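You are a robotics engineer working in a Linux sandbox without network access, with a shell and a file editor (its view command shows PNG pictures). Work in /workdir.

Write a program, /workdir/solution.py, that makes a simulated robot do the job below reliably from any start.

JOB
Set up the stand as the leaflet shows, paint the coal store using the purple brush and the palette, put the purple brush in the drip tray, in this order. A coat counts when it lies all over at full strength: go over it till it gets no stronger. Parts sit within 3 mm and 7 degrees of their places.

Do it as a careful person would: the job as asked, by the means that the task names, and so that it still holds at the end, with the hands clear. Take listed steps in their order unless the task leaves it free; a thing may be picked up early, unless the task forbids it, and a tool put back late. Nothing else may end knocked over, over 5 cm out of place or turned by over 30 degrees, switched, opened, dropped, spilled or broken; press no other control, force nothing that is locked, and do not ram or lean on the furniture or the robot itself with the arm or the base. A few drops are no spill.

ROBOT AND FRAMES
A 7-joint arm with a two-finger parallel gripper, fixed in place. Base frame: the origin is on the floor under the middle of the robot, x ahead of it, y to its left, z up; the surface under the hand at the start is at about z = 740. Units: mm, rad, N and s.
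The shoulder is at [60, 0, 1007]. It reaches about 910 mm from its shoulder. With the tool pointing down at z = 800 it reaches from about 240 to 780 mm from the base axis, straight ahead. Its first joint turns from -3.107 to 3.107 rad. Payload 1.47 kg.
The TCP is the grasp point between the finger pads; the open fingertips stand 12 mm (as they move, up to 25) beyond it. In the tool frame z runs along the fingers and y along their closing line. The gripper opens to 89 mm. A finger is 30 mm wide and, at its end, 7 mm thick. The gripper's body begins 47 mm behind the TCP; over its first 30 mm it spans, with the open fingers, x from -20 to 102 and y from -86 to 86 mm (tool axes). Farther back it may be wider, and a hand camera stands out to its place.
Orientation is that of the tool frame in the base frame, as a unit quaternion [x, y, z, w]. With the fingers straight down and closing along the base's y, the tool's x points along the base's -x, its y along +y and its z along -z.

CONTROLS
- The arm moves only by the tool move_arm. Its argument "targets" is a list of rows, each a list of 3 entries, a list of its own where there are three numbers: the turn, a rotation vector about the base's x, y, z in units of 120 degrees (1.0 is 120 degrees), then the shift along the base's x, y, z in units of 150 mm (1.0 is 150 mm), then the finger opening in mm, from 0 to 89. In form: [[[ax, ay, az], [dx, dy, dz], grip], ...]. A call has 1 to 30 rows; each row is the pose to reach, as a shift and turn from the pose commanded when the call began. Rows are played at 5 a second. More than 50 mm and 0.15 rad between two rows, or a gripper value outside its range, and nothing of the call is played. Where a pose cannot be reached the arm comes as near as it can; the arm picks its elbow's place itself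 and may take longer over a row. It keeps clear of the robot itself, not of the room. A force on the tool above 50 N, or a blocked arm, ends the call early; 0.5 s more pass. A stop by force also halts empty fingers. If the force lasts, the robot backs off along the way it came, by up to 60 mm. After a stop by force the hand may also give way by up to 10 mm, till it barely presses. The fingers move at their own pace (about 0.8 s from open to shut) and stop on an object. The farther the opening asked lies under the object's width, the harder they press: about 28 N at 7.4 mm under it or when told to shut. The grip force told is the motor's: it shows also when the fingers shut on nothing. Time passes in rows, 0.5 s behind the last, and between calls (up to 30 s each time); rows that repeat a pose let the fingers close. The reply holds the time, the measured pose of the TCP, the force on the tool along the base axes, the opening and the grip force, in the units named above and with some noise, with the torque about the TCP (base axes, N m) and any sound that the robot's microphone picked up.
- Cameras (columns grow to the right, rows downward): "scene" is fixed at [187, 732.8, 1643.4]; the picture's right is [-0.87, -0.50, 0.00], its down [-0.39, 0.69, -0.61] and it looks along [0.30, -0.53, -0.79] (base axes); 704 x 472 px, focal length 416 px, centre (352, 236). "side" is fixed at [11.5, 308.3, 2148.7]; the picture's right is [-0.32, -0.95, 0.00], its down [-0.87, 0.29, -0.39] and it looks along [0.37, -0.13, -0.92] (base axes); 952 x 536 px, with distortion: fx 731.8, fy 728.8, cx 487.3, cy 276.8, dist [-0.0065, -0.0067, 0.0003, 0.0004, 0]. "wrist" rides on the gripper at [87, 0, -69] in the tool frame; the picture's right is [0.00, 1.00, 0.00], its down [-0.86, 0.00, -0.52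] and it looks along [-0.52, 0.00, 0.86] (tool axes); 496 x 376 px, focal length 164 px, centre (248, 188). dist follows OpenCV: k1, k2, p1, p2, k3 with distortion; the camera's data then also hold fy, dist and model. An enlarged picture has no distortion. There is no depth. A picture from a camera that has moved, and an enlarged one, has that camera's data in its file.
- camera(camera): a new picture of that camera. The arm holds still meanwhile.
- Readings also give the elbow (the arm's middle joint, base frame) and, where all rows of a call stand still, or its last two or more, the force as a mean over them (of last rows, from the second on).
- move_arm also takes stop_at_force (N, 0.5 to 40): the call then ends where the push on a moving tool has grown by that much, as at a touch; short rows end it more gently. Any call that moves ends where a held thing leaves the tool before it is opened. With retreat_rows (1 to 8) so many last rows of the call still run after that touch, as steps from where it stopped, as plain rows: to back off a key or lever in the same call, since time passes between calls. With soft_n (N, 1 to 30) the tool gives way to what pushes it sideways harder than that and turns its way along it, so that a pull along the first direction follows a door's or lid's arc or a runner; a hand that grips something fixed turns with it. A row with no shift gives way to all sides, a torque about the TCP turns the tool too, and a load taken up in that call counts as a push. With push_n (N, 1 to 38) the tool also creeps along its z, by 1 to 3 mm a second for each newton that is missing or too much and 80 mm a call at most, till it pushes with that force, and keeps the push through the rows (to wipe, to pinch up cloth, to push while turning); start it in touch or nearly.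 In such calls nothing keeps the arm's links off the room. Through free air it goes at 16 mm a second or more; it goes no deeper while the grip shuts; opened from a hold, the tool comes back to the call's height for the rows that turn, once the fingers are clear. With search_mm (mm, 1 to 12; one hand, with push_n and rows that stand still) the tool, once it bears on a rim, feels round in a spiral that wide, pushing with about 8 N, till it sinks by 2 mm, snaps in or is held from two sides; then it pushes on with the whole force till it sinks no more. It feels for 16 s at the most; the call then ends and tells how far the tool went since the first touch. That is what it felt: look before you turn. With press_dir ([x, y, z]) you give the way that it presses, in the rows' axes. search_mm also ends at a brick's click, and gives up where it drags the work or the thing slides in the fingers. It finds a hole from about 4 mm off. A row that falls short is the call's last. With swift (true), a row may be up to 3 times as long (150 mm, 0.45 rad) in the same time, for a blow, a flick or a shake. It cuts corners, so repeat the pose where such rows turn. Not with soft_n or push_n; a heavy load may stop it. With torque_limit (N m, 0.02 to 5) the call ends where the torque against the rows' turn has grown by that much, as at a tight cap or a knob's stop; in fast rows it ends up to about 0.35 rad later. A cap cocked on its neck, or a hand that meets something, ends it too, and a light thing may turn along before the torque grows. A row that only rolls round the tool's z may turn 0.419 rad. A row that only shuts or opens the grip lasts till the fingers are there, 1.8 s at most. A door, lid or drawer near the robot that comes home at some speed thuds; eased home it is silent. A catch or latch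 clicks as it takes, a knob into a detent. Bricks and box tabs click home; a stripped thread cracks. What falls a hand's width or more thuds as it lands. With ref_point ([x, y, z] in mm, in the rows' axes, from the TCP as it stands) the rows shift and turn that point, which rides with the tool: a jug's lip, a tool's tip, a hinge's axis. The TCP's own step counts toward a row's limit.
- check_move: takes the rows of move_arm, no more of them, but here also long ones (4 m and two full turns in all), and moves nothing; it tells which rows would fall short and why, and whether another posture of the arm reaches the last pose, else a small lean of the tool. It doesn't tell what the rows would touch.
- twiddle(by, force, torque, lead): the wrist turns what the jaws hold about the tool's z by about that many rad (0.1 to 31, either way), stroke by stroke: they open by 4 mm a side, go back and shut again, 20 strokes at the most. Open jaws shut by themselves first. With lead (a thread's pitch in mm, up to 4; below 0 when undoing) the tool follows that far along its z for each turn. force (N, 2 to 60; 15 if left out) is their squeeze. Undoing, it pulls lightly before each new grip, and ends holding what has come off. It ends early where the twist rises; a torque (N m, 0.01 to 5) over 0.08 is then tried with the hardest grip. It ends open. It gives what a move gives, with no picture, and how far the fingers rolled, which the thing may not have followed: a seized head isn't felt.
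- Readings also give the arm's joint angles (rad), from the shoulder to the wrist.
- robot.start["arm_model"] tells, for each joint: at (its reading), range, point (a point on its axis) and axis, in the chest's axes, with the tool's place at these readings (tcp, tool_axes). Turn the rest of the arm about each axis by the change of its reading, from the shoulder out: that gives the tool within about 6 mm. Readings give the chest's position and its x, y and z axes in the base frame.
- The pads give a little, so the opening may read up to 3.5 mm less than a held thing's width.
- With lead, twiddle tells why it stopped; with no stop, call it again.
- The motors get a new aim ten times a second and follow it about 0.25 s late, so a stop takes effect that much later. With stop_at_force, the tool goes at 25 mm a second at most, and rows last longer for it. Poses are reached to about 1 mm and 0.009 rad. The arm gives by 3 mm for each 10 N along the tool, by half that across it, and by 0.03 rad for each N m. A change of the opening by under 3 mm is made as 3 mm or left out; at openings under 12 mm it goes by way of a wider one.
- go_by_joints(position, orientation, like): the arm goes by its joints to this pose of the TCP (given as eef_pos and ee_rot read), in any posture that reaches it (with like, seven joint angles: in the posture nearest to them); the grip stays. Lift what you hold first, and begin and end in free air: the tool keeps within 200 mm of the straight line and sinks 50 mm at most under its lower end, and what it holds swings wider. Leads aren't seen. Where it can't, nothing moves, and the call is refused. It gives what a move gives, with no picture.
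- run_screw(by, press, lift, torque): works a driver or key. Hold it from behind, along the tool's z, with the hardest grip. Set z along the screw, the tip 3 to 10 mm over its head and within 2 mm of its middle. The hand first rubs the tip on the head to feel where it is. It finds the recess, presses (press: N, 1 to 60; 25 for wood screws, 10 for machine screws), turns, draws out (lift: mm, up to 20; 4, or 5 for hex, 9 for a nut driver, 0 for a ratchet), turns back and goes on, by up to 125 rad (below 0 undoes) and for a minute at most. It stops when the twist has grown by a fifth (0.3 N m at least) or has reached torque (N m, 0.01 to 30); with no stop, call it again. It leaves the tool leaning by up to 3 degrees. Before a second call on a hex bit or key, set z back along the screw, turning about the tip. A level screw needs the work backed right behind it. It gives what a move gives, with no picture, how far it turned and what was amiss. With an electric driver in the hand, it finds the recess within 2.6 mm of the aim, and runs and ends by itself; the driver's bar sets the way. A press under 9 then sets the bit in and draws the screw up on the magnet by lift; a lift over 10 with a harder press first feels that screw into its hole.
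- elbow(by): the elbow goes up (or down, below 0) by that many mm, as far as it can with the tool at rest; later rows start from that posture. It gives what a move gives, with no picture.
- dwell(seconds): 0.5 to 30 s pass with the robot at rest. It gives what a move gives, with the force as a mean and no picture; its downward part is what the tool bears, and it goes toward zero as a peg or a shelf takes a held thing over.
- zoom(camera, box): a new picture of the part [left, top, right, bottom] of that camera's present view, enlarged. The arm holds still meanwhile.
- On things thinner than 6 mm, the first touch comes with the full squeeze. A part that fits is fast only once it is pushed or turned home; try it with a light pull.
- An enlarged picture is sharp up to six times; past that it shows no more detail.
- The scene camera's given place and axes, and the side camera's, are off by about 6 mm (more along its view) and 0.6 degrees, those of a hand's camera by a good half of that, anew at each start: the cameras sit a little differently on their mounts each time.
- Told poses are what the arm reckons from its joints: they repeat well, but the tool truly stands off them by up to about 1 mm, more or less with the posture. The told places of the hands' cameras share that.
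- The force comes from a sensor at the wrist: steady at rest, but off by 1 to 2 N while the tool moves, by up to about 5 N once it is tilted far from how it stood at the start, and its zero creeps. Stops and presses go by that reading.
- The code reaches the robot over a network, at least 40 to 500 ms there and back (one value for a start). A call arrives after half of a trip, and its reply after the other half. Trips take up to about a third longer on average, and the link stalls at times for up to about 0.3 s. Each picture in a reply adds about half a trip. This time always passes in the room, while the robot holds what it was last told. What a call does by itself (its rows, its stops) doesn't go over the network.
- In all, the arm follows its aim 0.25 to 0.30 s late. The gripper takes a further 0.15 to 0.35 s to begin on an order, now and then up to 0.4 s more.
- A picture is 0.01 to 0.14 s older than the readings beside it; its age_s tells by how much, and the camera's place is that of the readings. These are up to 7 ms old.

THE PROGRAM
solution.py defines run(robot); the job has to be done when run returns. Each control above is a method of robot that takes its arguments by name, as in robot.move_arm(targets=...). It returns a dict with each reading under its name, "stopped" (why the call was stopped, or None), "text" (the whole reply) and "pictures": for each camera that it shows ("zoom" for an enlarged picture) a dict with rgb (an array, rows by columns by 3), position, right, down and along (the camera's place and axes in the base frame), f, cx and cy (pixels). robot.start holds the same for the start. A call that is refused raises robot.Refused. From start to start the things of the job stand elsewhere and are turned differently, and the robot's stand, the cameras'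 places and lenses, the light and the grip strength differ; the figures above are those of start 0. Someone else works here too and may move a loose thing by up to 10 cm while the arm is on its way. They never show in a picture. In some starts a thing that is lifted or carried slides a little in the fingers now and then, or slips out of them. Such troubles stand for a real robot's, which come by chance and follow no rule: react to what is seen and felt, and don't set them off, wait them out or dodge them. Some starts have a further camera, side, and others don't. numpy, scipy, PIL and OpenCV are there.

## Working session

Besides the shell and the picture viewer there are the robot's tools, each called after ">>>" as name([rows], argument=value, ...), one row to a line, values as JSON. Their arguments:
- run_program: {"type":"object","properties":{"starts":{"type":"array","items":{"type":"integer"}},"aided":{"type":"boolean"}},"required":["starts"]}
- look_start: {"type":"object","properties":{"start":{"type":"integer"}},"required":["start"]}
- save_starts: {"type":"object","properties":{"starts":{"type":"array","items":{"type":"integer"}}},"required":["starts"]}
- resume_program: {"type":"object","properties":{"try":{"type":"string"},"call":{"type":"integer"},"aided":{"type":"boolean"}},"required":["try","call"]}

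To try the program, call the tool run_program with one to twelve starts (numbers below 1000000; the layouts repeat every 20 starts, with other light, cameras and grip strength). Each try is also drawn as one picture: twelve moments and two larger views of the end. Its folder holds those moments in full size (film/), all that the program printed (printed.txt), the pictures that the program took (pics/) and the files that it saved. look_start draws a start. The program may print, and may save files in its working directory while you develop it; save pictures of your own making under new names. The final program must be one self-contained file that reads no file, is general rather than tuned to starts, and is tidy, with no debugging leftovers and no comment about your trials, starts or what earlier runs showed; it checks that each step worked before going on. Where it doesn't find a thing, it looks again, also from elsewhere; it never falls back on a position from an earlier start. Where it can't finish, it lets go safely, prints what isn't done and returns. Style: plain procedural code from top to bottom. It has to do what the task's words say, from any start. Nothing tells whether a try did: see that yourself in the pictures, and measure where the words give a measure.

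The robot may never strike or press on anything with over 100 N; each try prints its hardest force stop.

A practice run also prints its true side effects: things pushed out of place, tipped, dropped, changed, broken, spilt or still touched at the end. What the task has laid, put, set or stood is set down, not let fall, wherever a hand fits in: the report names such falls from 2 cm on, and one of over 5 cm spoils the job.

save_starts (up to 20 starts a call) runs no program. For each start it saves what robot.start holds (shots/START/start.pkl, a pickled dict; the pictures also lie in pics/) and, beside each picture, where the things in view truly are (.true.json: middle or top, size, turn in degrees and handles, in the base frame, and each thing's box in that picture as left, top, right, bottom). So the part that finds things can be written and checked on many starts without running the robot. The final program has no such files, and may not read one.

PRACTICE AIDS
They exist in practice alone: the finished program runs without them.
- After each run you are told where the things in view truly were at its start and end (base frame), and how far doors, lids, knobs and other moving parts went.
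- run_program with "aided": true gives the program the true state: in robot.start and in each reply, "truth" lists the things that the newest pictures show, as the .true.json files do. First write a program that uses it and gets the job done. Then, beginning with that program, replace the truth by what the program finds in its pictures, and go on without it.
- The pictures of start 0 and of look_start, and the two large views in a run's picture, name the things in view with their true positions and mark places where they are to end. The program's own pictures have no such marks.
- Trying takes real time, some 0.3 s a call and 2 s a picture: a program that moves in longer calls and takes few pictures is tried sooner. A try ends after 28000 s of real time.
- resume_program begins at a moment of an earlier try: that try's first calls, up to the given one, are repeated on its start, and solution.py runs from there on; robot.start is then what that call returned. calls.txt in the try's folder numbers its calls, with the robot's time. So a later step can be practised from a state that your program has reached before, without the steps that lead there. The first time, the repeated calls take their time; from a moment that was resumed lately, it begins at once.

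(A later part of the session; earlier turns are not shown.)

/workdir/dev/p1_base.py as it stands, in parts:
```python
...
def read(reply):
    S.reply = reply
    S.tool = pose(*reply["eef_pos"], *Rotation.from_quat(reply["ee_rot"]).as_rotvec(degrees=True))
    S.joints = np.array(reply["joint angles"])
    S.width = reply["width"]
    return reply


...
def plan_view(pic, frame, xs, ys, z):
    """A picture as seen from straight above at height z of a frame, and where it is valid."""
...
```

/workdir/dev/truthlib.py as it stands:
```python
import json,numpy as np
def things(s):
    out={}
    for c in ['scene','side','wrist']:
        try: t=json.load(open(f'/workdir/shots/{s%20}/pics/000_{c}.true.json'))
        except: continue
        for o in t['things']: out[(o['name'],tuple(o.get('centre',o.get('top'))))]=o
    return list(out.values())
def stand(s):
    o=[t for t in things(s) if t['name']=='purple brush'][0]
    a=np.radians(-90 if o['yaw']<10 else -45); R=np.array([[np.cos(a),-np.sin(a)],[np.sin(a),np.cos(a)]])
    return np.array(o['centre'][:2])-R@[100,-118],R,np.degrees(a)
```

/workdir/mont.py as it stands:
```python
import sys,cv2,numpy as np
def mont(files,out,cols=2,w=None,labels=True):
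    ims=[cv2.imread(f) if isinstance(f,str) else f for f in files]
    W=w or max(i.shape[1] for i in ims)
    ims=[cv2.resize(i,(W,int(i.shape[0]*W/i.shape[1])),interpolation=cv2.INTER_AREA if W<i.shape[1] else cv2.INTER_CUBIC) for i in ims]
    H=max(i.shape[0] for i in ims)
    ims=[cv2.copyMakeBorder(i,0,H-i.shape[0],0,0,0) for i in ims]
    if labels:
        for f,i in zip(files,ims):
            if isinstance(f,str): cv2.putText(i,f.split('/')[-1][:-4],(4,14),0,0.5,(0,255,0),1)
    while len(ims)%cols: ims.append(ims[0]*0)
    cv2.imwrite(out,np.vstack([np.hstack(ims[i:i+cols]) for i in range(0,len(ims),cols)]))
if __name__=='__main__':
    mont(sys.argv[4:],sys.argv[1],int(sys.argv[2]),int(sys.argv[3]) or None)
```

>>> run_program(starts=[11,12,13,14,15,16,17,18,19], aided=true)

```text
start 11: the program ran to its end; ended at 70 s after 57 calls; force stops 0; side effects: none; picture: runs/011_start11/film.png
truly, at the start (base frame, mm): stubby brown paint pot middle [377.0, 597.0, 775.0], turned 80.0 degrees; stubby red paint pot middle [664.0, 595.0, 775.0], turned 73.0 degrees; stubby cream paint pot middle [293.0, 599.0, 775.0], turned -132.0 degrees; stubby grey paint pot middle [561.0, 570.0, 775.0], turned -135.0 degrees; thimble cup middle [584.0, 56.0, 753.0], turned -5.0 degrees; thimble cup middle [356.0, 141.0, 753.0], turned -95.0 degrees; brush washing beaker middle [270.0, 471.0, 764.0], turned 135.0 degrees; dabbing sponge middle [485.0, 637.0, 755.0], turned 30.0 degrees; wooden painting handle middle [634.0, 295.0, 768.0], turned 17.0 degrees; model cradle middle [461.0, 70.0, 747.0], turned 137.0 degrees; coal store middle [615.0, 130.0, 774.0], turned 62.0 degrees; palette middle [459.0, 178.0, 749.0], turned 123.0 degrees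; red round brush middle [332.0, 472.0, 756.0], turned 1.0 degrees; red round brush middle [374.0, 472.0, 756.0], turned 1.0 degrees; purple brush middle [374.0, 266.0, 756.0], turned 1.0 degrees; drip tray top [306.0, 277.0, 744.0], turned -96.0 degrees
truly, at the end (base frame, mm): stubby brown paint pot middle [377.0, 597.0, 775.0], turned 80.0 degrees; stubby red paint pot middle [664.0, 595.0, 775.0], turned 73.0 degrees; stubby cream paint pot middle [293.0, 599.0, 775.0], turned -132.0 degrees; stubby grey paint pot middle [561.0, 570.0, 775.0], turned -135.0 degrees; thimble cup middle [584.0, 56.0, 753.0], turned -5.0 degrees; thimble cup middle [356.0, 141.0, 753.0], turned -95.0 degrees; brush washing beaker middle [270.0, 471.0, 764.0], turned 135.0 degrees; dabbing sponge middle [485.0, 637.0, 755.0], turned 30.0 degrees; wooden painting handle middle [634.0, 295.0, 768.0], turned 17.0 degrees; model cradle middle [461.0, 70.0, 747.0], turned 137.0 degrees; coal store middle [615.0, 130.0, 774.0], turned 62.0 degrees; palette middle [459.0, 178.0, 749.0], turned 123.0 degrees; red round brush middle [332.0, 472.0, 756.0], turned 1.0 degrees; red round brush middle [374.0, 472.0, 756.0], turned 1.0 degrees; purple brush middle [374.0, 266.0, 756.0], turned 1.0 degrees; drip tray top [306.0, 277.0, 744.0], turned -96.0 degrees
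[6.8] stand [0.53, 0.99] [495.98 362.91 744.6 ] -89.99
[13.3] calibration view 1.0 [487.64 360.76 743.2 ]
[17.7] calibration view 0.99 [493.71 360.67 743.73]
[22.3] calibration view 0.99 [494.14 362.53 744.47]
[26.8] calibration view 0.99 [494.05 369.28 743.07]
[31.1] calibration view 1.0 [487.48 367.14 743.71]
[31.1] calibration [-1.95 -1.37  4.68 -0.32 -0.14 -0.25 -1.33 -4.47 -5.18  0.19] 0.17
[31.1] calibration [ 0.01  0.02  0.01  0.   -0.   -0.   -0.   -0.   -0.   -0.  ] 0.16
[31.1] mount [ 85.33  -1.94 -64.59] [-0.31 -0.14 -0.25] stand [491.51 364.24 739.43] -89.81

start 12: the program ran to its end; ended at 72 s after 57 calls; force stops 0; side effects: none; picture: runs/011_start12/film.png
truly, at the start (base frame, mm): stubby brown paint pot middle [285.0, 454.0, 775.0], turned 169.0 degrees; stubby red paint pot middle [277.0, 328.0, 775.0], turned -80.0 degrees; stubby cream paint pot middle [463.0, 487.0, 775.0], turned -147.0 degrees; stubby grey paint pot middle [363.0, 543.0, 775.0], turned 83.0 degrees; thimble cup middle [554.0, 70.0, 753.0], turned -120.0 degrees; thimble cup middle [366.0, 54.0, 753.0], turned -1.0 degrees; brush washing beaker middle [502.0, 559.0, 764.0], turned 87.0 degrees; dabbing sponge middle [300.0, 544.0, 755.0], turned 72.0 degrees; wooden painting handle middle [292.0, -19.0, 768.0], turned 168.0 degrees; model cradle middle [476.0, -40.0, 747.0], turned 164.0 degrees; coal store middle [651.0, -18.0, 774.0], turned 158.0 degrees; palette middle [395.0, -38.0, 749.0], turned -101.0 degrees; red round brush middle [332.0, 372.0, 756.0], turned 1.0 degrees; red round brush middle [374.0, 372.0, 756.0], turned 1.0 degrees; purple brush middle [374.0, 166.0, 756.0], turned 1.0 degrees; drip tray top [290.0, 189.0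, 744.0], turned -94.0 degrees
truly, at the end (base frame, mm): stubby brown paint pot middle [285.0, 454.0, 775.0], turned 169.0 degrees; stubby red paint pot middle [277.0, 328.0, 775.0], turned -80.0 degrees; stubby cream paint pot middle [463.0, 487.0, 775.0], turned -147.0 degrees; stubby grey paint pot middle [363.0, 543.0, 775.0], turned 83.0 degrees; thimble cup middle [554.0, 70.0, 753.0], turned -120.0 degrees; thimble cup middle [366.0, 54.0, 753.0], turned -1.0 degrees; brush washing beaker middle [502.0, 559.0, 764.0], turned 87.0 degrees; dabbing sponge middle [300.0, 544.0, 755.0], turned 72.0 degrees; wooden painting handle middle [292.0, -19.0, 768.0], turned 168.0 degrees; model cradle middle [476.0, -40.0, 747.0], turned 164.0 degrees; coal store middle [651.0, -18.0, 774.0], turned 158.0 degrees; palette middle [395.0, -38.0, 749.0], turned -101.0 degrees; red round brush middle [332.0, 372.0, 756.0], turned 1.0 degrees; red round brush middle [374.0, 372.0, 756.0], turned 1.0 degrees; purple brush middle [374.0, 166.0, 756.0], turned 1.0 degrees; drip tray top [290.0, 189.0, 744.0], turned -94.0 degrees
[7.1] stand [0.5, 0.99] [491.81 261.08 739.77] -90.44
[13.6] calibration view 1.0 [490.19 266.52 740.39]
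[17.8] calibration view 0.98 [490.2  262.68 739.94]
[22.4] calibration view 0.99 [491.47 261.87 739.25]
[26.9] calibration view 0.99 [494.77 262.47 740.82]
[31.2] calibration view 1.0 [493.84 266.48 740.57]
[31.2] calibration [-1.02 -1.16 -0.82  0.07  0.04 -0.48 -3.29  0.27  0.5   0.48] 0.11
[31.2] calibration [-0.01  0.    0.    0.    0.    0.   -0.   -0.    0.    0.  ] 0.1
[31.2] mount [ 88.01  -1.03 -69.4 ] [ 0.07  0.04 -0.48] stand [492.1  264.37 740.27] -89.96

start 13: the program ran to its end; ended at 54 s after 57 calls; force stops 0; side effects: none; picture: runs/011_start13/film.png
truly, at the start (base frame, mm): stubby brown paint pot middle [135.0, 451.0, 775.0], turned -120.0 degrees; stubby red paint pot middle [278.0, 477.0, 775.0], turned 140.0 degrees; stubby cream paint pot middle [192.0, 400.0, 775.0], turned -147.0 degrees; stubby grey paint pot middle [377.0, 488.0, 775.0], turned 48.0 degrees; thimble cup middle [563.0, -20.0, 753.0], turned -168.0 degrees; thimble cup middle [674.0, 119.0, 753.0], turned 23.0 degrees; brush washing beaker middle [434.0, 625.0, 764.0], turned 12.0 degrees; dabbing sponge middle [325.0, 524.0, 755.0], turned -178.0 degrees; wooden painting handle middle [826.0, 212.0, 768.0], turned -173.0 degrees; model cradle middle [718.0, 230.0, 747.0], turned 155.0 degrees; coal store middle [770.0, 130.0, 774.0], turned -33.0 degrees; palette middle [668.0, 25.0, 749.0], turned 38.0 degrees; red round brush middle [325.0, 286.0, 756.0], turned 46.0 degrees; red round brush middle [355.0, 315.0, 756.0], turned 46.0 degrees; purple brush middle [501.0, 170.0, 756.0], turned 46.0 degrees; drip tray top [487.0, 111.0, 744.0], turned -47.0 degrees
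truly, at the end (base frame, mm): stubby brown paint pot middle [135.0, 451.0, 775.0], turned -120.0 degrees; stubby red paint pot middle [278.0, 477.0, 775.0], turned 140.0 degrees; stubby cream paint pot middle [192.0, 400.0, 775.0], turned -147.0 degrees; stubby grey paint pot middle [377.0, 488.0, 775.0], turned 48.0 degrees; thimble cup middle [563.0, -20.0, 753.0], turned -168.0 degrees; thimble cup middle [674.0, 119.0, 753.0], turned 23.0 degrees; brush washing beaker middle [434.0, 625.0, 764.0], turned 12.0 degrees; dabbing sponge middle [325.0, 524.0, 755.0], turned -178.0 degrees; wooden painting handle middle [826.0, 212.0, 768.0], turned -173.0 degrees; model cradle middle [718.0, 230.0, 747.0], turned 155.0 degrees; coal store middle [770.0, 130.0, 774.0], turned -33.0 degrees; palette middle [668.0, 25.0, 749.0], turned 38.0 degrees; red round brush middle [325.0, 286.0, 756.0], turned 46.0 degrees; red round brush middle [355.0, 315.0, 756.0], turned 46.0 degrees; purple brush middle [501.0, 170.0, 756.0], turned 46.0 degrees; drip tray top [487.0, 111.0, 744.0], turned -47.0 degrees
[6.6] stand [0.48, 0.99] [517.43 324.82 742.03] -45.33
[12.4] calibration view 1.0 [512.66 320.89 740.85]
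[15.8] calibration view 0.99 [517.04 320.34 741.67]
[19.5] calibration view 0.99 [517.21 324.22 743.06]
[23.1] calibration view 0.99 [514.63 326.11 741.11]
[26.5] calibration view 0.99 [511.77 324.82 741.07]
[26.5] calibration [-1.45  2.77  2.35  0.09  0.17 -0.15 -0.98 -2.92 -1.04  0.23] 0.13
[26.5] calibration [ 0.    0.01  0.    0.   -0.    0.    0.   -0.    0.   -0.  ] 0.12
[26.5] mount [ 83.01  -1.45 -68.71] [ 0.09  0.17 -0.15] stand [514.66 323.47 740.99] -45.11

start 14: the program ran to its end; ended at 66 s after 57 calls; force stops 0; side effects: none; picture: runs/011_start14/film.png
truly, at the start (base frame, mm): stubby brown paint pot middle [375.0, 418.0, 775.0], turned -44.0 degrees; stubby red paint pot middle [572.0, 496.0, 775.0], turned 14.0 degrees; stubby cream paint pot middle [704.0, 442.0, 775.0], turned -2.0 degrees; stubby grey paint pot middle [541.0, 560.0, 775.0], turned 156.0 degrees; thimble cup middle [609.0, -38.0, 753.0], turned -177.0 degrees; thimble cup middle [437.0, 53.0, 753.0], turned -39.0 degrees; brush washing beaker middle [473.0, 536.0, 764.0], turned 159.0 degrees; dabbing sponge middle [397.0, 495.0, 755.0], turned 133.0 degrees; wooden painting handle middle [519.0, 47.0, 768.0], turned 57.0 degrees; model cradle middle [645.0, 40.0, 747.0], turned -102.0 degrees; coal store middle [680.0, -50.0, 774.0], turned -4.0 degrees; palette middle [446.0, -19.0, 749.0], turned 106.0 degrees; red round brush middle [432.0, 372.0, 756.0], turned 1.0 degrees; red round brush middle [474.0, 372.0, 756.0], turned 1.0 degrees; purple brush middle [474.0, 166.0, 756.0], turned 1.0 degrees; drip tray top [402.0, 191.0, 744.0], turned -93.0 degrees
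truly, at the end (base frame, mm): stubby brown paint pot middle [375.0, 418.0, 775.0], turned -44.0 degrees; stubby red paint pot middle [572.0, 496.0, 775.0], turned 14.0 degrees; stubby cream paint pot middle [704.0, 442.0, 775.0], turned -2.0 degrees; stubby grey paint pot middle [541.0, 560.0, 775.0], turned 156.0 degrees; thimble cup middle [609.0, -38.0, 753.0], turned -177.0 degrees; thimble cup middle [437.0, 53.0, 753.0], turned -39.0 degrees; brush washing beaker middle [473.0, 536.0, 764.0], turned 159.0 degrees; dabbing sponge middle [397.0, 495.0, 755.0], turned 133.0 degrees; wooden painting handle middle [519.0, 47.0, 768.0], turned 57.0 degrees; model cradle middle [645.0, 40.0, 747.0], turned -102.0 degrees; coal store middle [680.0, -50.0, 774.0], turned -4.0 degrees; palette middle [446.0, -19.0, 749.0], turned 106.0 degrees; red round brush middle [432.0, 372.0, 756.0], turned 1.0 degrees; red round brush middle [474.0, 372.0, 756.0], turned 1.0 degrees; purple brush middle [474.0, 166.0, 756.0], turned 1.0 degrees; drip tray top [402.0, 191.0, 744.0], turned -93.0 degrees
[7.3] stand [0.5, 0.99] [587.33 265.66 737.9 ] -90.16
[13.6] calibration view 1.0 [592.4  266.08 738.3 ]
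[17.7] calibration view 0.97 [588.93 266.63 738.48]
[21.9] calibration view 0.99 [589.77 264.74 736.82]
[26.2] calibration view 0.98 [588.6  262.83 739.26]
[30.3] calibration view 0.99 [592.02 263.66 738.74]
[30.3] calibration [ 0.87  1.18 -2.33  0.26 -0.08  0.22  1.11  2.91  2.59 -0.25] 0.23
[30.3] calibration [-0.   -0.    0.    0.    0.   -0.   -0.01  0.    0.    0.  ] 0.22
[30.3] mount [ 86.79   0.87 -71.9 ] [ 0.26 -0.08  0.21] stand [590.24 264.55 740.49] -90.41

start 15: the program ran to its end; ended at 63 s after 57 calls; force stops 0; side effects: none; picture: runs/011_start15/film.png
truly, at the start (base frame, mm): stubby brown paint pot middle [403.0, 288.0, 775.0], turned 139.0 degrees; stubby red paint pot middle [325.0, 371.0, 775.0], turned -42.0 degrees; stubby cream paint pot middle [394.0, 530.0, 775.0], turned -64.0 degrees; stubby grey paint pot middle [450.0, 492.0, 775.0], turned -168.0 degrees; thimble cup middle [788.0, 276.0, 753.0], turned 93.0 degrees; thimble cup middle [662.0, -10.0, 753.0], turned -15.0 degrees; brush washing beaker middle [436.0, 588.0, 764.0], turned -48.0 degrees; dabbing sponge middle [311.0, 473.0, 755.0], turned -66.0 degrees; wooden painting handle middle [696.0, 430.0, 768.0], turned 165.0 degrees; model cradle middle [794.0, 173.0, 747.0], turned -42.0 degrees; coal store middle [874.0, 334.0, 774.0], turned -35.0 degrees; palette middle [702.0, 65.0, 749.0], turned 110.0 degrees; red round brush middle [431.0, 321.0, 756.0], turned 46.0 degrees; red round brush middle [461.0, 351.0, 756.0], turned 46.0 degrees; purple brush middle [607.0, 205.0, 756.0], turned 46.0 degrees; drip tray top [541.0, 168.0, 744.0], turned -47.0 degrees
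truly, at the end (base frame, mm): stubby brown paint pot middle [403.0, 288.0, 775.0], turned 139.0 degrees; stubby red paint pot middle [325.0, 371.0, 775.0], turned -42.0 degrees; stubby cream paint pot middle [394.0, 530.0, 775.0], turned -64.0 degrees; stubby grey paint pot middle [450.0, 492.0, 775.0], turned -168.0 degrees; thimble cup middle [788.0, 276.0, 753.0], turned 93.0 degrees; thimble cup middle [662.0, -10.0, 753.0], turned -15.0 degrees; brush washing beaker middle [436.0, 588.0, 764.0], turned -48.0 degrees; dabbing sponge middle [311.0, 473.0, 755.0], turned -66.0 degrees; wooden painting handle middle [696.0, 430.0, 768.0], turned 165.0 degrees; model cradle middle [794.0, 173.0, 747.0], turned -42.0 degrees; coal store middle [874.0, 334.0, 774.0], turned -35.0 degrees; palette middle [702.0, 65.0, 749.0], turned 110.0 degrees; red round brush middle [431.0, 321.0, 756.0], turned 46.0 degrees; red round brush middle [461.0, 351.0, 756.0], turned 46.0 degrees; purple brush middle [607.0, 205.0, 756.0], turned 46.0 degrees; drip tray top [541.0, 168.0, 744.0], turned -47.0 degrees
[6.7] stand [0.49, 0.99] [622.5  363.96 745.75] -44.86
[12.8] calibration view 0.99 [618.97 351.97 744.61]
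[16.8] calibration view 1.0 [626.19 357.6  744.24]
[21.1] calibration view 1.0 [620.9  362.46 746.91]
[25.2] calibration view 0.99 [616.62 364.99 743.93]
[29.1] calibration view 0.99 [612.47 357.13 743.95]
[29.1] calibration [ 0.87  0.94  6.64 -0.29  0.16  0.24  1.27 -5.87 -5.66 -0.14] 0.11
[29.1] calibration [-0.    0.01  0.    0.    0.    0.    0.   -0.    0.01  0.  ] 0.1
[29.1] mount [ 82.36   0.86 -64.1 ] [-0.29  0.16  0.24] stand [619.26 358.91 740.09] -45.0

start 16: the program ran to its end; ended at 69 s after 57 calls; force stops 0; side effects: none; picture: runs/011_start16/film.png
truly, at the start (base frame, mm): stubby brown paint pot middle [230.0, 609.0, 775.0], turned 42.0 degrees; stubby red paint pot middle [558.0, 329.0, 775.0], turned -5.0 degrees; stubby cream paint pot middle [372.0, 655.0, 775.0], turned 94.0 degrees; stubby grey paint pot middle [301.0, 668.0, 775.0], turned -57.0 degrees; thimble cup middle [327.0, 136.0, 753.0], turned -103.0 degrees; thimble cup middle [384.0, 213.0, 753.0], turned 9.0 degrees; brush washing beaker middle [269.0, 737.0, 764.0], turned 85.0 degrees; dabbing sponge middle [552.0, 408.0, 755.0], turned -12.0 degrees; wooden painting handle middle [448.0, 192.0, 768.0], turned -123.0 degrees; model cradle middle [496.0, 97.0, 747.0], turned -63.0 degrees; coal store middle [525.0, 193.0, 774.0], turned 79.0 degrees; palette middle [263.0, 121.0, 749.0], turned -90.0 degrees; red round brush middle [282.0, 522.0, 756.0], turned 1.0 degrees; red round brush middle [324.0, 522.0, 756.0], turned 1.0 degrees; purple brush middle [324.0, 316.0, 756.0], turned 1.0 degrees; drip tray top [267.0, 334.0, 744.0], turned -84.0 degrees
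truly, at the end (base frame, mm): stubby brown paint pot middle [230.0, 609.0, 775.0], turned 42.0 degrees; stubby red paint pot middle [558.0, 329.0, 775.0], turned -5.0 degrees; stubby cream paint pot middle [372.0, 655.0, 775.0], turned 94.0 degrees; stubby grey paint pot middle [301.0, 668.0, 775.0], turned -57.0 degrees; thimble cup middle [327.0, 136.0, 753.0], turned -103.0 degrees; thimble cup middle [384.0, 213.0, 753.0], turned 9.0 degrees; brush washing beaker middle [269.0, 737.0, 764.0], turned 85.0 degrees; dabbing sponge middle [552.0, 408.0, 755.0], turned -12.0 degrees; wooden painting handle middle [448.0, 192.0, 768.0], turned -123.0 degrees; model cradle middle [496.0, 97.0, 747.0], turned -63.0 degrees; coal store middle [525.0, 193.0, 774.0], turned 79.0 degrees; palette middle [263.0, 121.0, 749.0], turned -90.0 degrees; red round brush middle [282.0, 522.0, 756.0], turned 1.0 degrees; red round brush middle [324.0, 522.0, 756.0], turned 1.0 degrees; purple brush middle [324.0, 316.0, 756.0], turned 1.0 degrees; drip tray top [267.0, 334.0, 744.0], turned -84.0 degrees
[7.2] stand [0.5, 0.99] [442.18 416.7  742.04] -90.16
[13.7] calibration view 1.0 [442.29 413.28 742.12]
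[17.9] calibration view 0.99 [444.16 414.94 742.83]
[22.2] calibration view 1.0 [441.55 415.83 741.61]
[26.4] calibration view 0.99 [441.9  415.43 741.43]
[30.8] calibration view 1.0 [440.93 413.64 742.05]
[30.8] calibration [-0.64 -1.89  1.44 -0.35  0.29 -0.11  1.79  0.05 -2.    0.24] 0.12
[30.8] calibration [-0.   -0.   -0.01 -0.    0.    0.   -0.   -0.    0.   -0.  ] 0.11
[30.8] mount [ 87.48  -0.65 -67.1 ] [-0.35  0.29 -0.11] stand [442.23 414.9  740.05] -89.92

start 17: the program ran to its end; ended at 69 s after 57 calls; force stops 0; side effects: none; picture: runs/011_start17/film.png
truly, at the start (base frame, mm): stubby brown paint pot middle [598.0, 119.0, 775.0], turned -101.0 degrees; stubby red paint pot middle [596.0, 197.0, 775.0], turned 15.0 degrees; stubby cream paint pot middle [356.0, 239.0, 775.0], turned 121.0 degrees; stubby grey paint pot middle [432.0, 167.0, 775.0], turned 69.0 degrees; thimble cup middle [297.0, -294.0, 753.0], turned -3.0 degrees; thimble cup middle [368.0, -338.0, 753.0], turned 17.0 degrees; brush washing beaker middle [437.0, 237.0, 764.0], turned -84.0 degrees; dabbing sponge middle [513.0, 221.0, 755.0], turned 45.0 degrees; wooden painting handle middle [589.0, -78.0, 768.0], turned 92.0 degrees; model cradle middle [492.0, -256.0, 747.0], turned -110.0 degrees; coal store middle [609.0, -342.0, 774.0], turned -140.0 degrees; palette middle [382.0, -261.0, 749.0], turned 83.0 degrees; red round brush middle [332.0, 72.0, 756.0], turned 1.0 degrees; red round brush middle [374.0, 72.0, 756.0], turned 1.0 degrees; purple brush middle [374.0, -134.0, 756.0], turned 1.0 degrees; drip tray top [315.0, -121.0, 744.0], turned -90.0 degrees
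truly, at the end (base frame, mm): stubby brown paint pot middle [598.0, 119.0, 775.0], turned -101.0 degrees; stubby red paint pot middle [596.0, 197.0, 775.0], turned 15.0 degrees; stubby cream paint pot middle [356.0, 239.0, 775.0], turned 121.0 degrees; stubby grey paint pot middle [432.0, 167.0, 775.0], turned 69.0 degrees; thimble cup middle [297.0, -294.0, 753.0], turned -3.0 degrees; thimble cup middle [368.0, -338.0, 753.0], turned 17.0 degrees; brush washing beaker middle [437.0, 237.0, 764.0], turned -84.0 degrees; dabbing sponge middle [513.0, 221.0, 755.0], turned 45.0 degrees; wooden painting handle middle [589.0, -78.0, 768.0], turned 92.0 degrees; model cradle middle [492.0, -256.0, 747.0], turned -110.0 degrees; coal store middle [609.0, -342.0, 774.0], turned -140.0 degrees; palette middle [382.0, -261.0, 749.0], turned 83.0 degrees; red round brush middle [332.0, 72.0, 756.0], turned 1.0 degrees; red round brush middle [374.0, 72.0, 756.0], turned 1.0 degrees; purple brush middle [374.0, -134.0, 756.0], turned 1.0 degrees; drip tray top [315.0, -121.0, 744.0], turned -90.0 degrees
[7.3] stand [0.49, 0.99] [490.47 -35.27 742.35] -89.85
[13.8] calibration view 0.99 [491.18 -33.67 742.17]
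[18.1] calibration view 0.99 [492.16 -33.65 741.4 ]
[22.6] calibration view 1.0 [489.98 -34.73 741.71]
[27.1] calibration view 1.0 [492.9  -34.55 743.18]
[31.4] calibration view 1.0 [491.88 -34.65 742.95]
[31.4] calibration [ 0.96 -1.71  2.22  0.04 -0.25 -0.04 -0.85  1.18 -2.77 -0.05] 0.15
[31.4] calibration [-0.01  0.01  0.    0.    0.   -0.   -0.   -0.    0.01  0.  ] 0.14
[31.4] mount [ 86.91   0.96 -66.52] [ 0.05 -0.25 -0.04] stand [491.65 -34.42 739.59] -89.9

start 18: the program ran to its end; ended at 57 s after 57 calls; force stops 0; side effects: none; picture: runs/011_start18/film.png
truly, at the start (base frame, mm): stubby brown paint pot middle [130.0, 414.0, 775.0], turned -132.0 degrees; stubby red paint pot middle [321.0, 509.0, 775.0], turned -162.0 degrees; stubby cream paint pot middle [265.0, 203.0, 775.0], turned 36.0 degrees; stubby grey paint pot middle [482.0, 611.0, 775.0], turned 34.0 degrees; thimble cup middle [667.0, 162.0, 753.0], turned 106.0 degrees; thimble cup middle [471.0, 17.0, 753.0], turned -108.0 degrees; brush washing beaker middle [221.0, 495.0, 764.0], turned -46.0 degrees; dabbing sponge middle [211.0, 391.0, 755.0], turned 119.0 degrees; wooden painting handle middle [597.0, 177.0, 768.0], turned -98.0 degrees; model cradle middle [644.0, 67.0, 747.0], turned -113.0 degrees; coal store middle [654.0, 259.0, 774.0], turned -148.0 degrees; palette middle [518.0, 70.0, 749.0], turned 161.0 degrees; red round brush middle [255.0, 286.0, 756.0], turned 46.0 degrees; red round brush middle [284.0, 315.0, 756.0], turned 46.0 degrees; purple brush middle [430.0, 170.0, 756.0], turned 46.0 degrees; drip tray top [389.0, 138.0, 744.0], turned -43.0 degrees
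truly, at the end (base frame, mm): stubby brown paint pot middle [130.0, 414.0, 775.0], turned -132.0 degrees; stubby red paint pot middle [321.0, 509.0, 775.0], turned -162.0 degrees; stubby cream paint pot middle [265.0, 203.0, 775.0], turned 36.0 degrees; stubby grey paint pot middle [482.0, 611.0, 775.0], turned 34.0 degrees; thimble cup middle [667.0, 162.0, 753.0], turned 106.0 degrees; thimble cup middle [471.0, 17.0, 753.0], turned -108.0 degrees; brush washing beaker middle [221.0, 495.0, 764.0], turned -46.0 degrees; dabbing sponge middle [211.0, 391.0, 755.0], turned 119.0 degrees; wooden painting handle middle [597.0, 177.0, 768.0], turned -98.0 degrees; model cradle middle [644.0, 67.0, 747.0], turned -113.0 degrees; coal store middle [654.0, 259.0, 774.0], turned -148.0 degrees; palette middle [518.0, 70.0, 749.0], turned 161.0 degrees; red round brush middle [255.0, 286.0, 756.0], turned 46.0 degrees; red round brush middle [284.0, 315.0, 756.0], turned 46.0 degrees; purple brush middle [430.0, 170.0, 756.0], turned 46.0 degrees; drip tray top [389.0, 138.0, 744.0], turned -43.0 degrees
[6.2] stand [0.53, 0.99] [447.04 321.29 744.26] -45.01
[12.2] calibration view 1.0 [438.36 321.52 742.85]
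[15.9] calibration view 1.0 [443.42 319.28 744.67]
[19.8] calibration view 1.0 [446.35 320.41 744.39]
[23.7] calibration view 0.99 [446.22 328.15 742.21]
[27.3] calibration view 0.99 [440.4  326.61 743.9 ]
[27.3] calibration [-3.43  0.86  4.49  0.12 -0.13  0.04 -4.06 -1.34 -3.98 -0.08] 0.13
[27.3] calibration [-0.    0.01 -0.    0.    0.   -0.   -0.   -0.    0.01  0.  ] 0.12
[27.3] mount [ 83.54  -3.43 -65.91] [ 0.13 -0.13  0.04] stand [443.22 323.21 740.29] -45.09

start 19: the program ran to its end; ended at 53 s after 57 calls; force stops 0; side effects: none; picture: runs/011_start19/film.png
truly, at the start (base frame, mm): stubby brown paint pot middle [427.0, 613.0, 775.0], turned 68.0 degrees; stubby red paint pot middle [363.0, 186.0, 775.0], turned -148.0 degrees; stubby cream paint pot middle [579.0, 414.0, 775.0], turned 113.0 degrees; stubby grey paint pot middle [171.0, 400.0, 775.0], turned 103.0 degrees; thimble cup middle [549.0, -17.0, 753.0], turned 120.0 degrees; thimble cup middle [635.0, 129.0, 753.0], turned -63.0 degrees; brush washing beaker middle [359.0, 529.0, 764.0], turned 120.0 degrees; dabbing sponge middle [346.0, 445.0, 755.0], turned 172.0 degrees; wooden painting handle middle [630.0, 360.0, 768.0], turned -131.0 degrees; model cradle middle [737.0, 101.0, 747.0], turned 16.0 degrees; coal store middle [703.0, 232.0, 774.0], turned -17.0 degrees; palette middle [633.0, -8.0, 749.0], turned 85.0 degrees; red round brush middle [325.0, 286.0, 756.0], turned 46.0 degrees; red round brush middle [355.0, 315.0, 756.0], turned 46.0 degrees; purple brush middle [501.0, 170.0, 756.0], turned 46.0 degrees; drip tray top [480.0, 104.0, 744.0], turned -51.0 degrees
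truly, at the end (base frame, mm): stubby brown paint pot middle [427.0, 613.0, 775.0], turned 68.0 degrees; stubby red paint pot middle [363.0, 186.0, 775.0], turned -148.0 degrees; stubby cream paint pot middle [579.0, 414.0, 775.0], turned 113.0 degrees; stubby grey paint pot middle [171.0, 400.0, 775.0], turned 103.0 degrees; thimble cup middle [549.0, -17.0, 753.0], turned 120.0 degrees; thimble cup middle [635.0, 129.0, 753.0], turned -63.0 degrees; brush washing beaker middle [359.0, 529.0, 764.0], turned 120.0 degrees; dabbing sponge middle [346.0, 445.0, 755.0], turned 172.0 degrees; wooden painting handle middle [630.0, 360.0, 768.0], turned -131.0 degrees; model cradle middle [737.0, 101.0, 747.0], turned 16.0 degrees; coal store middle [703.0, 232.0, 774.0], turned -17.0 degrees; palette middle [633.0, -8.0, 749.0], turned 85.0 degrees; red round brush middle [325.0, 286.0, 756.0], turned 46.0 degrees; red round brush middle [355.0, 315.0, 756.0], turned 46.0 degrees; purple brush middle [501.0, 170.0, 756.0], turned 46.0 degrees; drip tray top [480.0, 104.0, 744.0], turned -51.0 degrees
[6.2] stand [0.52, 0.99] [515.51 316.17 744.38] -45.19
[12.0] calibration view 1.0 [510.12 324.15 744.03]
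[15.4] calibration view 0.99 [512.09 319.93 744.85]
[18.9] calibration view 1.0 [514.53 317.01 743.33]
[22.6] calibration view 0.99 [519.93 323.29 744.58]
[26.0] calibration view 0.99 [515.89 325.91 745.24]
[26.0] calibration [-2.25 -1.21  3.68  0.38 -0.28 -0.27 -4.82  3.49 -3.94  0.17] 0.14
[26.0] calibration [ 0.    0.01  0.    0.   -0.    0.    0.   -0.    0.01 -0.  ] 0.13
[26.0] mount [ 85.72  -2.25 -65.53] [ 0.38 -0.28 -0.27] stand [514.59 322.05 740.45] -45.02
```

```bash
cd /workdir && mkdir -p sv && for s in $(seq 0 19); do f=$(ls runs/0{09,10,11}_start$s/survey.pkl 2>/dev/null | tail -1); cp $f sv/$s.pkl; done; ls -la sv | head -5
cat > dev/t_leaf.py <<'E'
import pickle,cv2,numpy as np,sys
sys.path.insert(0,'/workdir')
from mont import mont
ims=[]
for s in range(20):
    d=pickle.load(open(f'sv/{s}.pkl','rb'))
    im=np.ascontiguousarray(d['leaflet'].rgb[...,::-1]); cv2.putText(im,str(s),(5,20),0,.7,(0,255,0),2); ims.append(im)
print(ims[0].shape)
mont(ims[:10],'pics/leafA.png',4,None); mont(ims[10:],'pics/leafB.png',4,None)
E
python3 dev/t_leaf.py
```

```text
total 328888
drwxr-xr-x 2 agent agent     4096 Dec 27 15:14 .
drwxr-xr-x 8 agent agent     4096 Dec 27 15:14 ..
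-rw-r--r-- 1 agent agent 16836404 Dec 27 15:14 0.pkl
-rw-r--r-- 1 agent agent 16836404 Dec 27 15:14 1.pkl
(376, 496, 3)
```

View /workdir/pics/leafA.png

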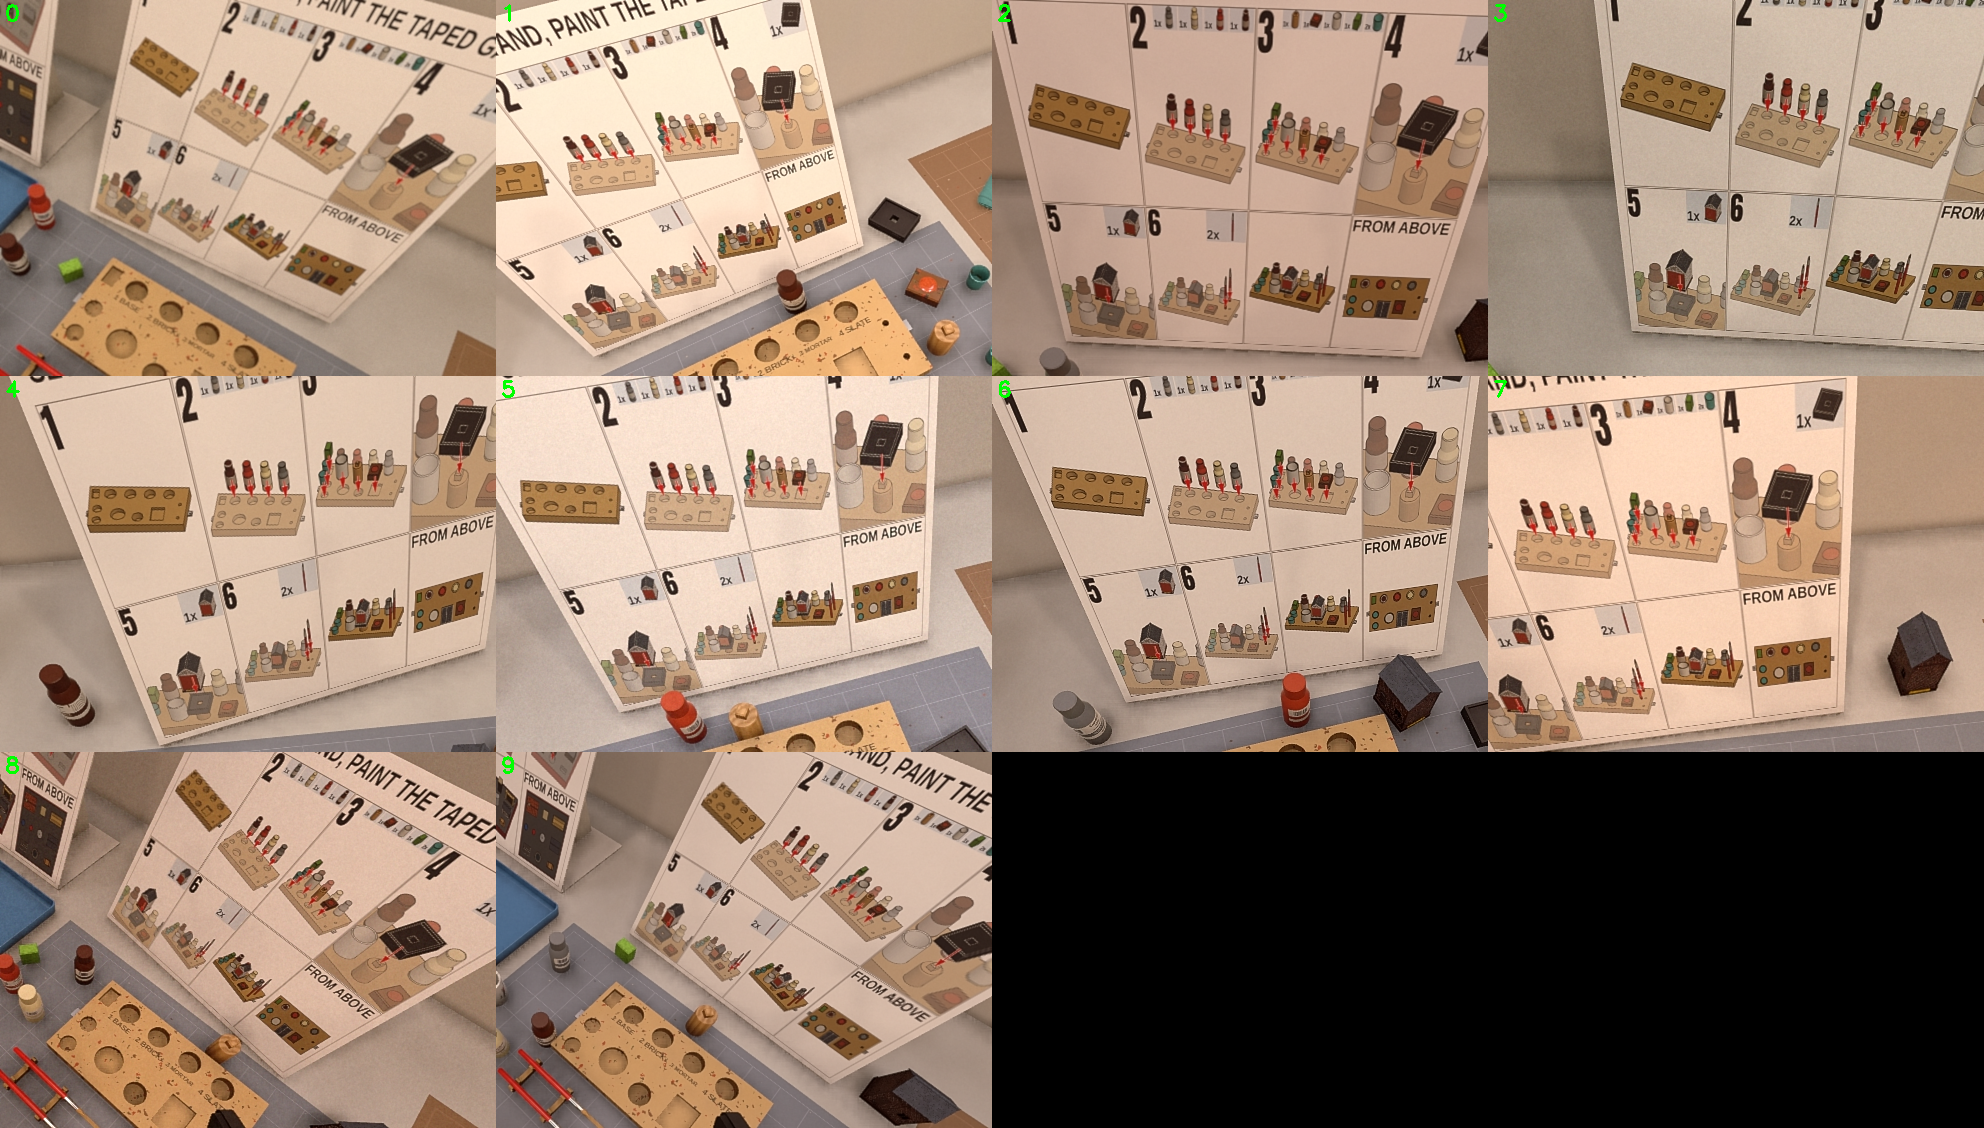

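View /workdir/pics/leafB.png

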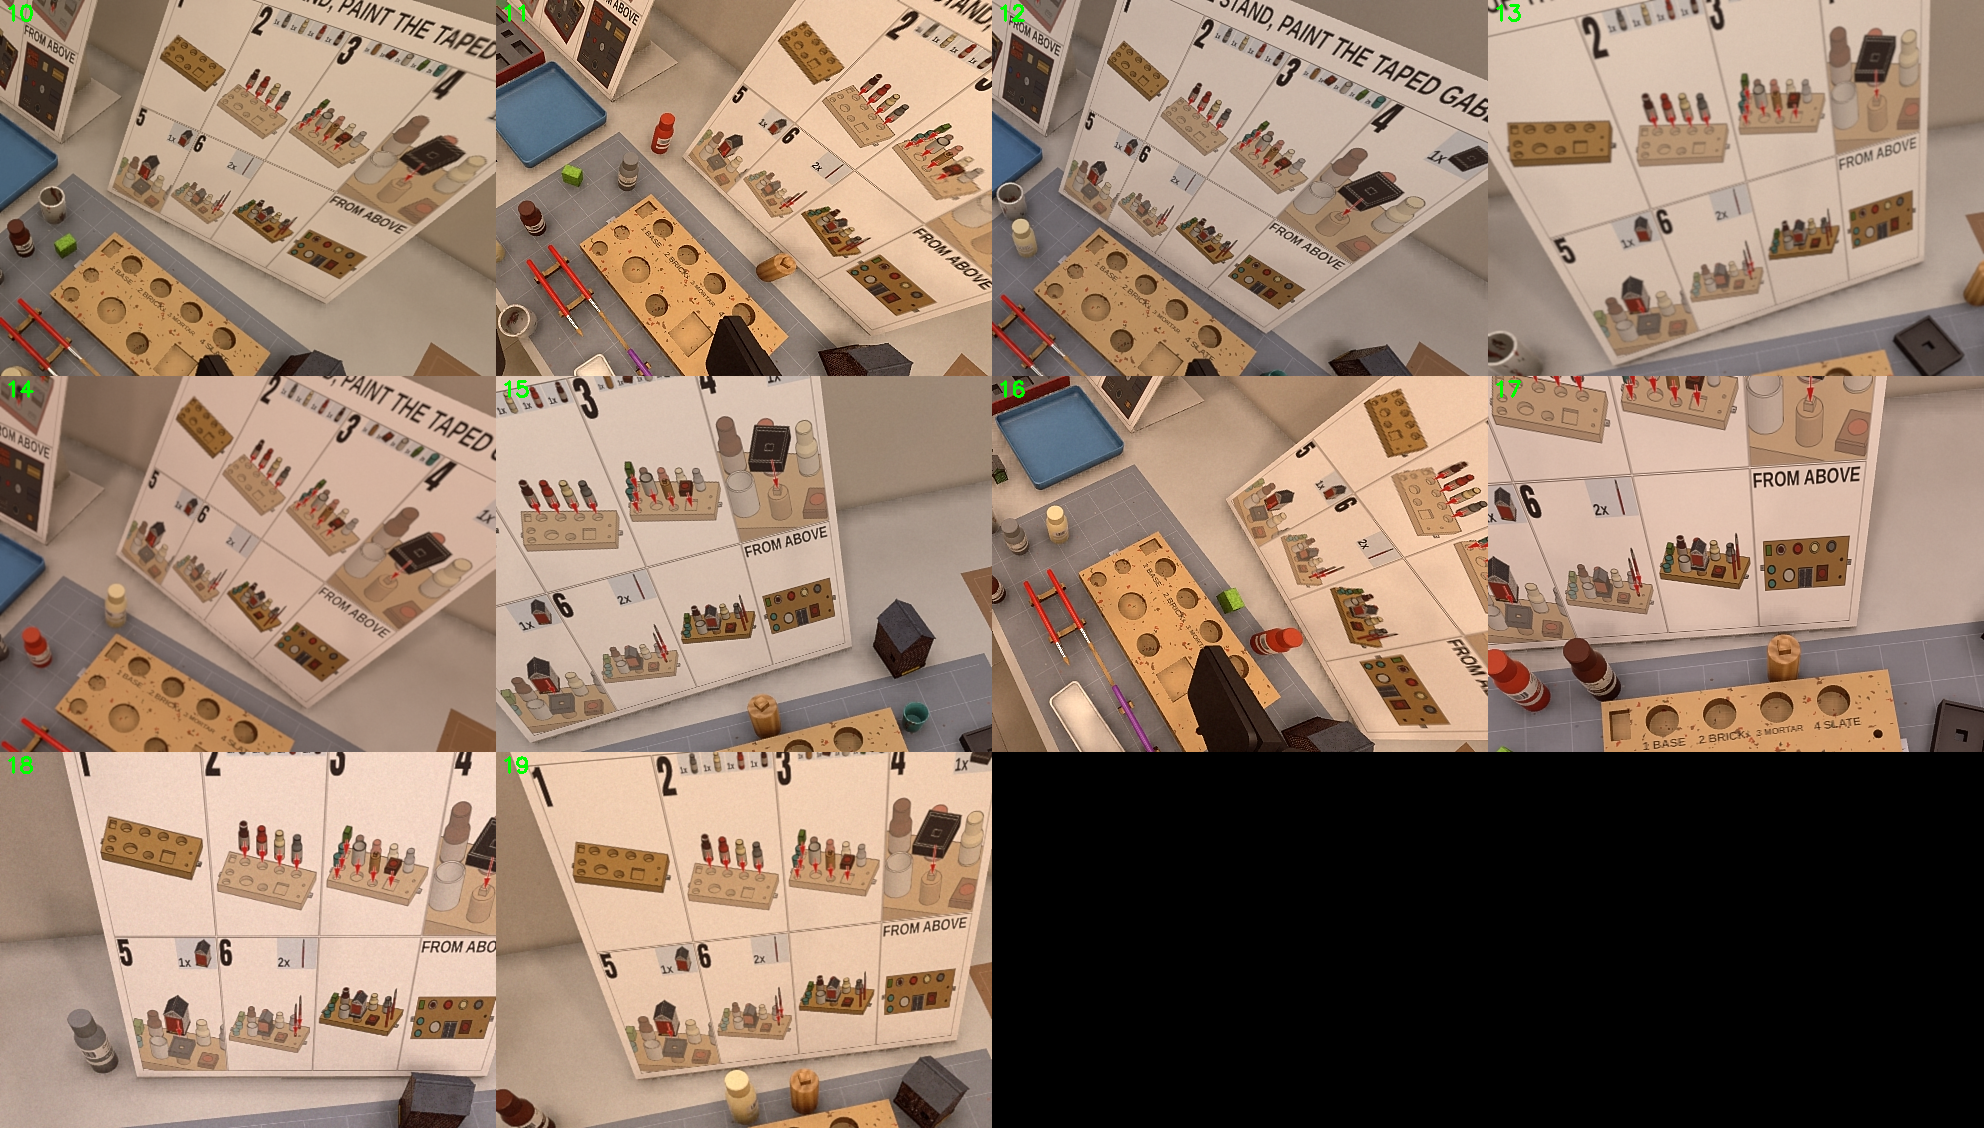

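```bash
cd /workdir && cat > dev/off.py <<'E'
import pickle,sys,time
sys.path.insert(0,'/workdir'); sys.path.insert(0,'/workdir/dev')
import numpy as np,cv2
from mont import mont
import truthlib
def load_parts(g,*names):
    for n in names: exec(compile(open(f'/workdir/dev/{n}.py').read(),n,'exec'),g)
    g['note']=lambda *a: print(*a)
def save(f,rgb): cv2.imwrite(f,np.ascontiguousarray(rgb[...,::-1]))
def truth(s):
    o,R,a=truthlib.stand(s)
    out=[]
    for t in truthlib.things(s):
        c=t.get('centre',t.get('top'))
        out.append((t['name'],R.T@(np.array(c[:2])-o),(t.get('yaw',0)-a+180)%360-180))
    return out
np.set_printoptions(precision=2,suppress=True,linewidth=200)
E
cat > dev/t_mos.py <<'E'
from off import *
load_parts(globals(),'p1_base','p2_stand')
ims=[]
for s in map(int,sys.argv[1:]):
    d=pickle.load(open(f'/workdir/sv/{s}.pkl','rb'))
    xs=np.arange(-500,500,1.5); ys=np.arange(350,-320,-1.5)
    for z in (0,):
        st=[];cnt=0
        for p in d['pics']+d['cal']:
            im,v=plan_view(p,d['stand'],xs,ys,z)
            a=im.astype(np.float32); a[~v]=np.nan; st.append(a); cnt=cnt+v
        m=np.nan_to_num(np.nanmedian(st,0)).astype(np.uint8)
        ims.append(m[...,::-1].copy()); ims.append(cv2.applyColorMap((np.clip(cnt,0,10)*25).astype(np.uint8),cv2.COLORMAP_JET))
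mont(ims,'/workdir/pics/mos.png',2,None)
E
cd dev && python3 t_mos.py 0 5 16 2>/dev/null
```

```text
(no output)
```

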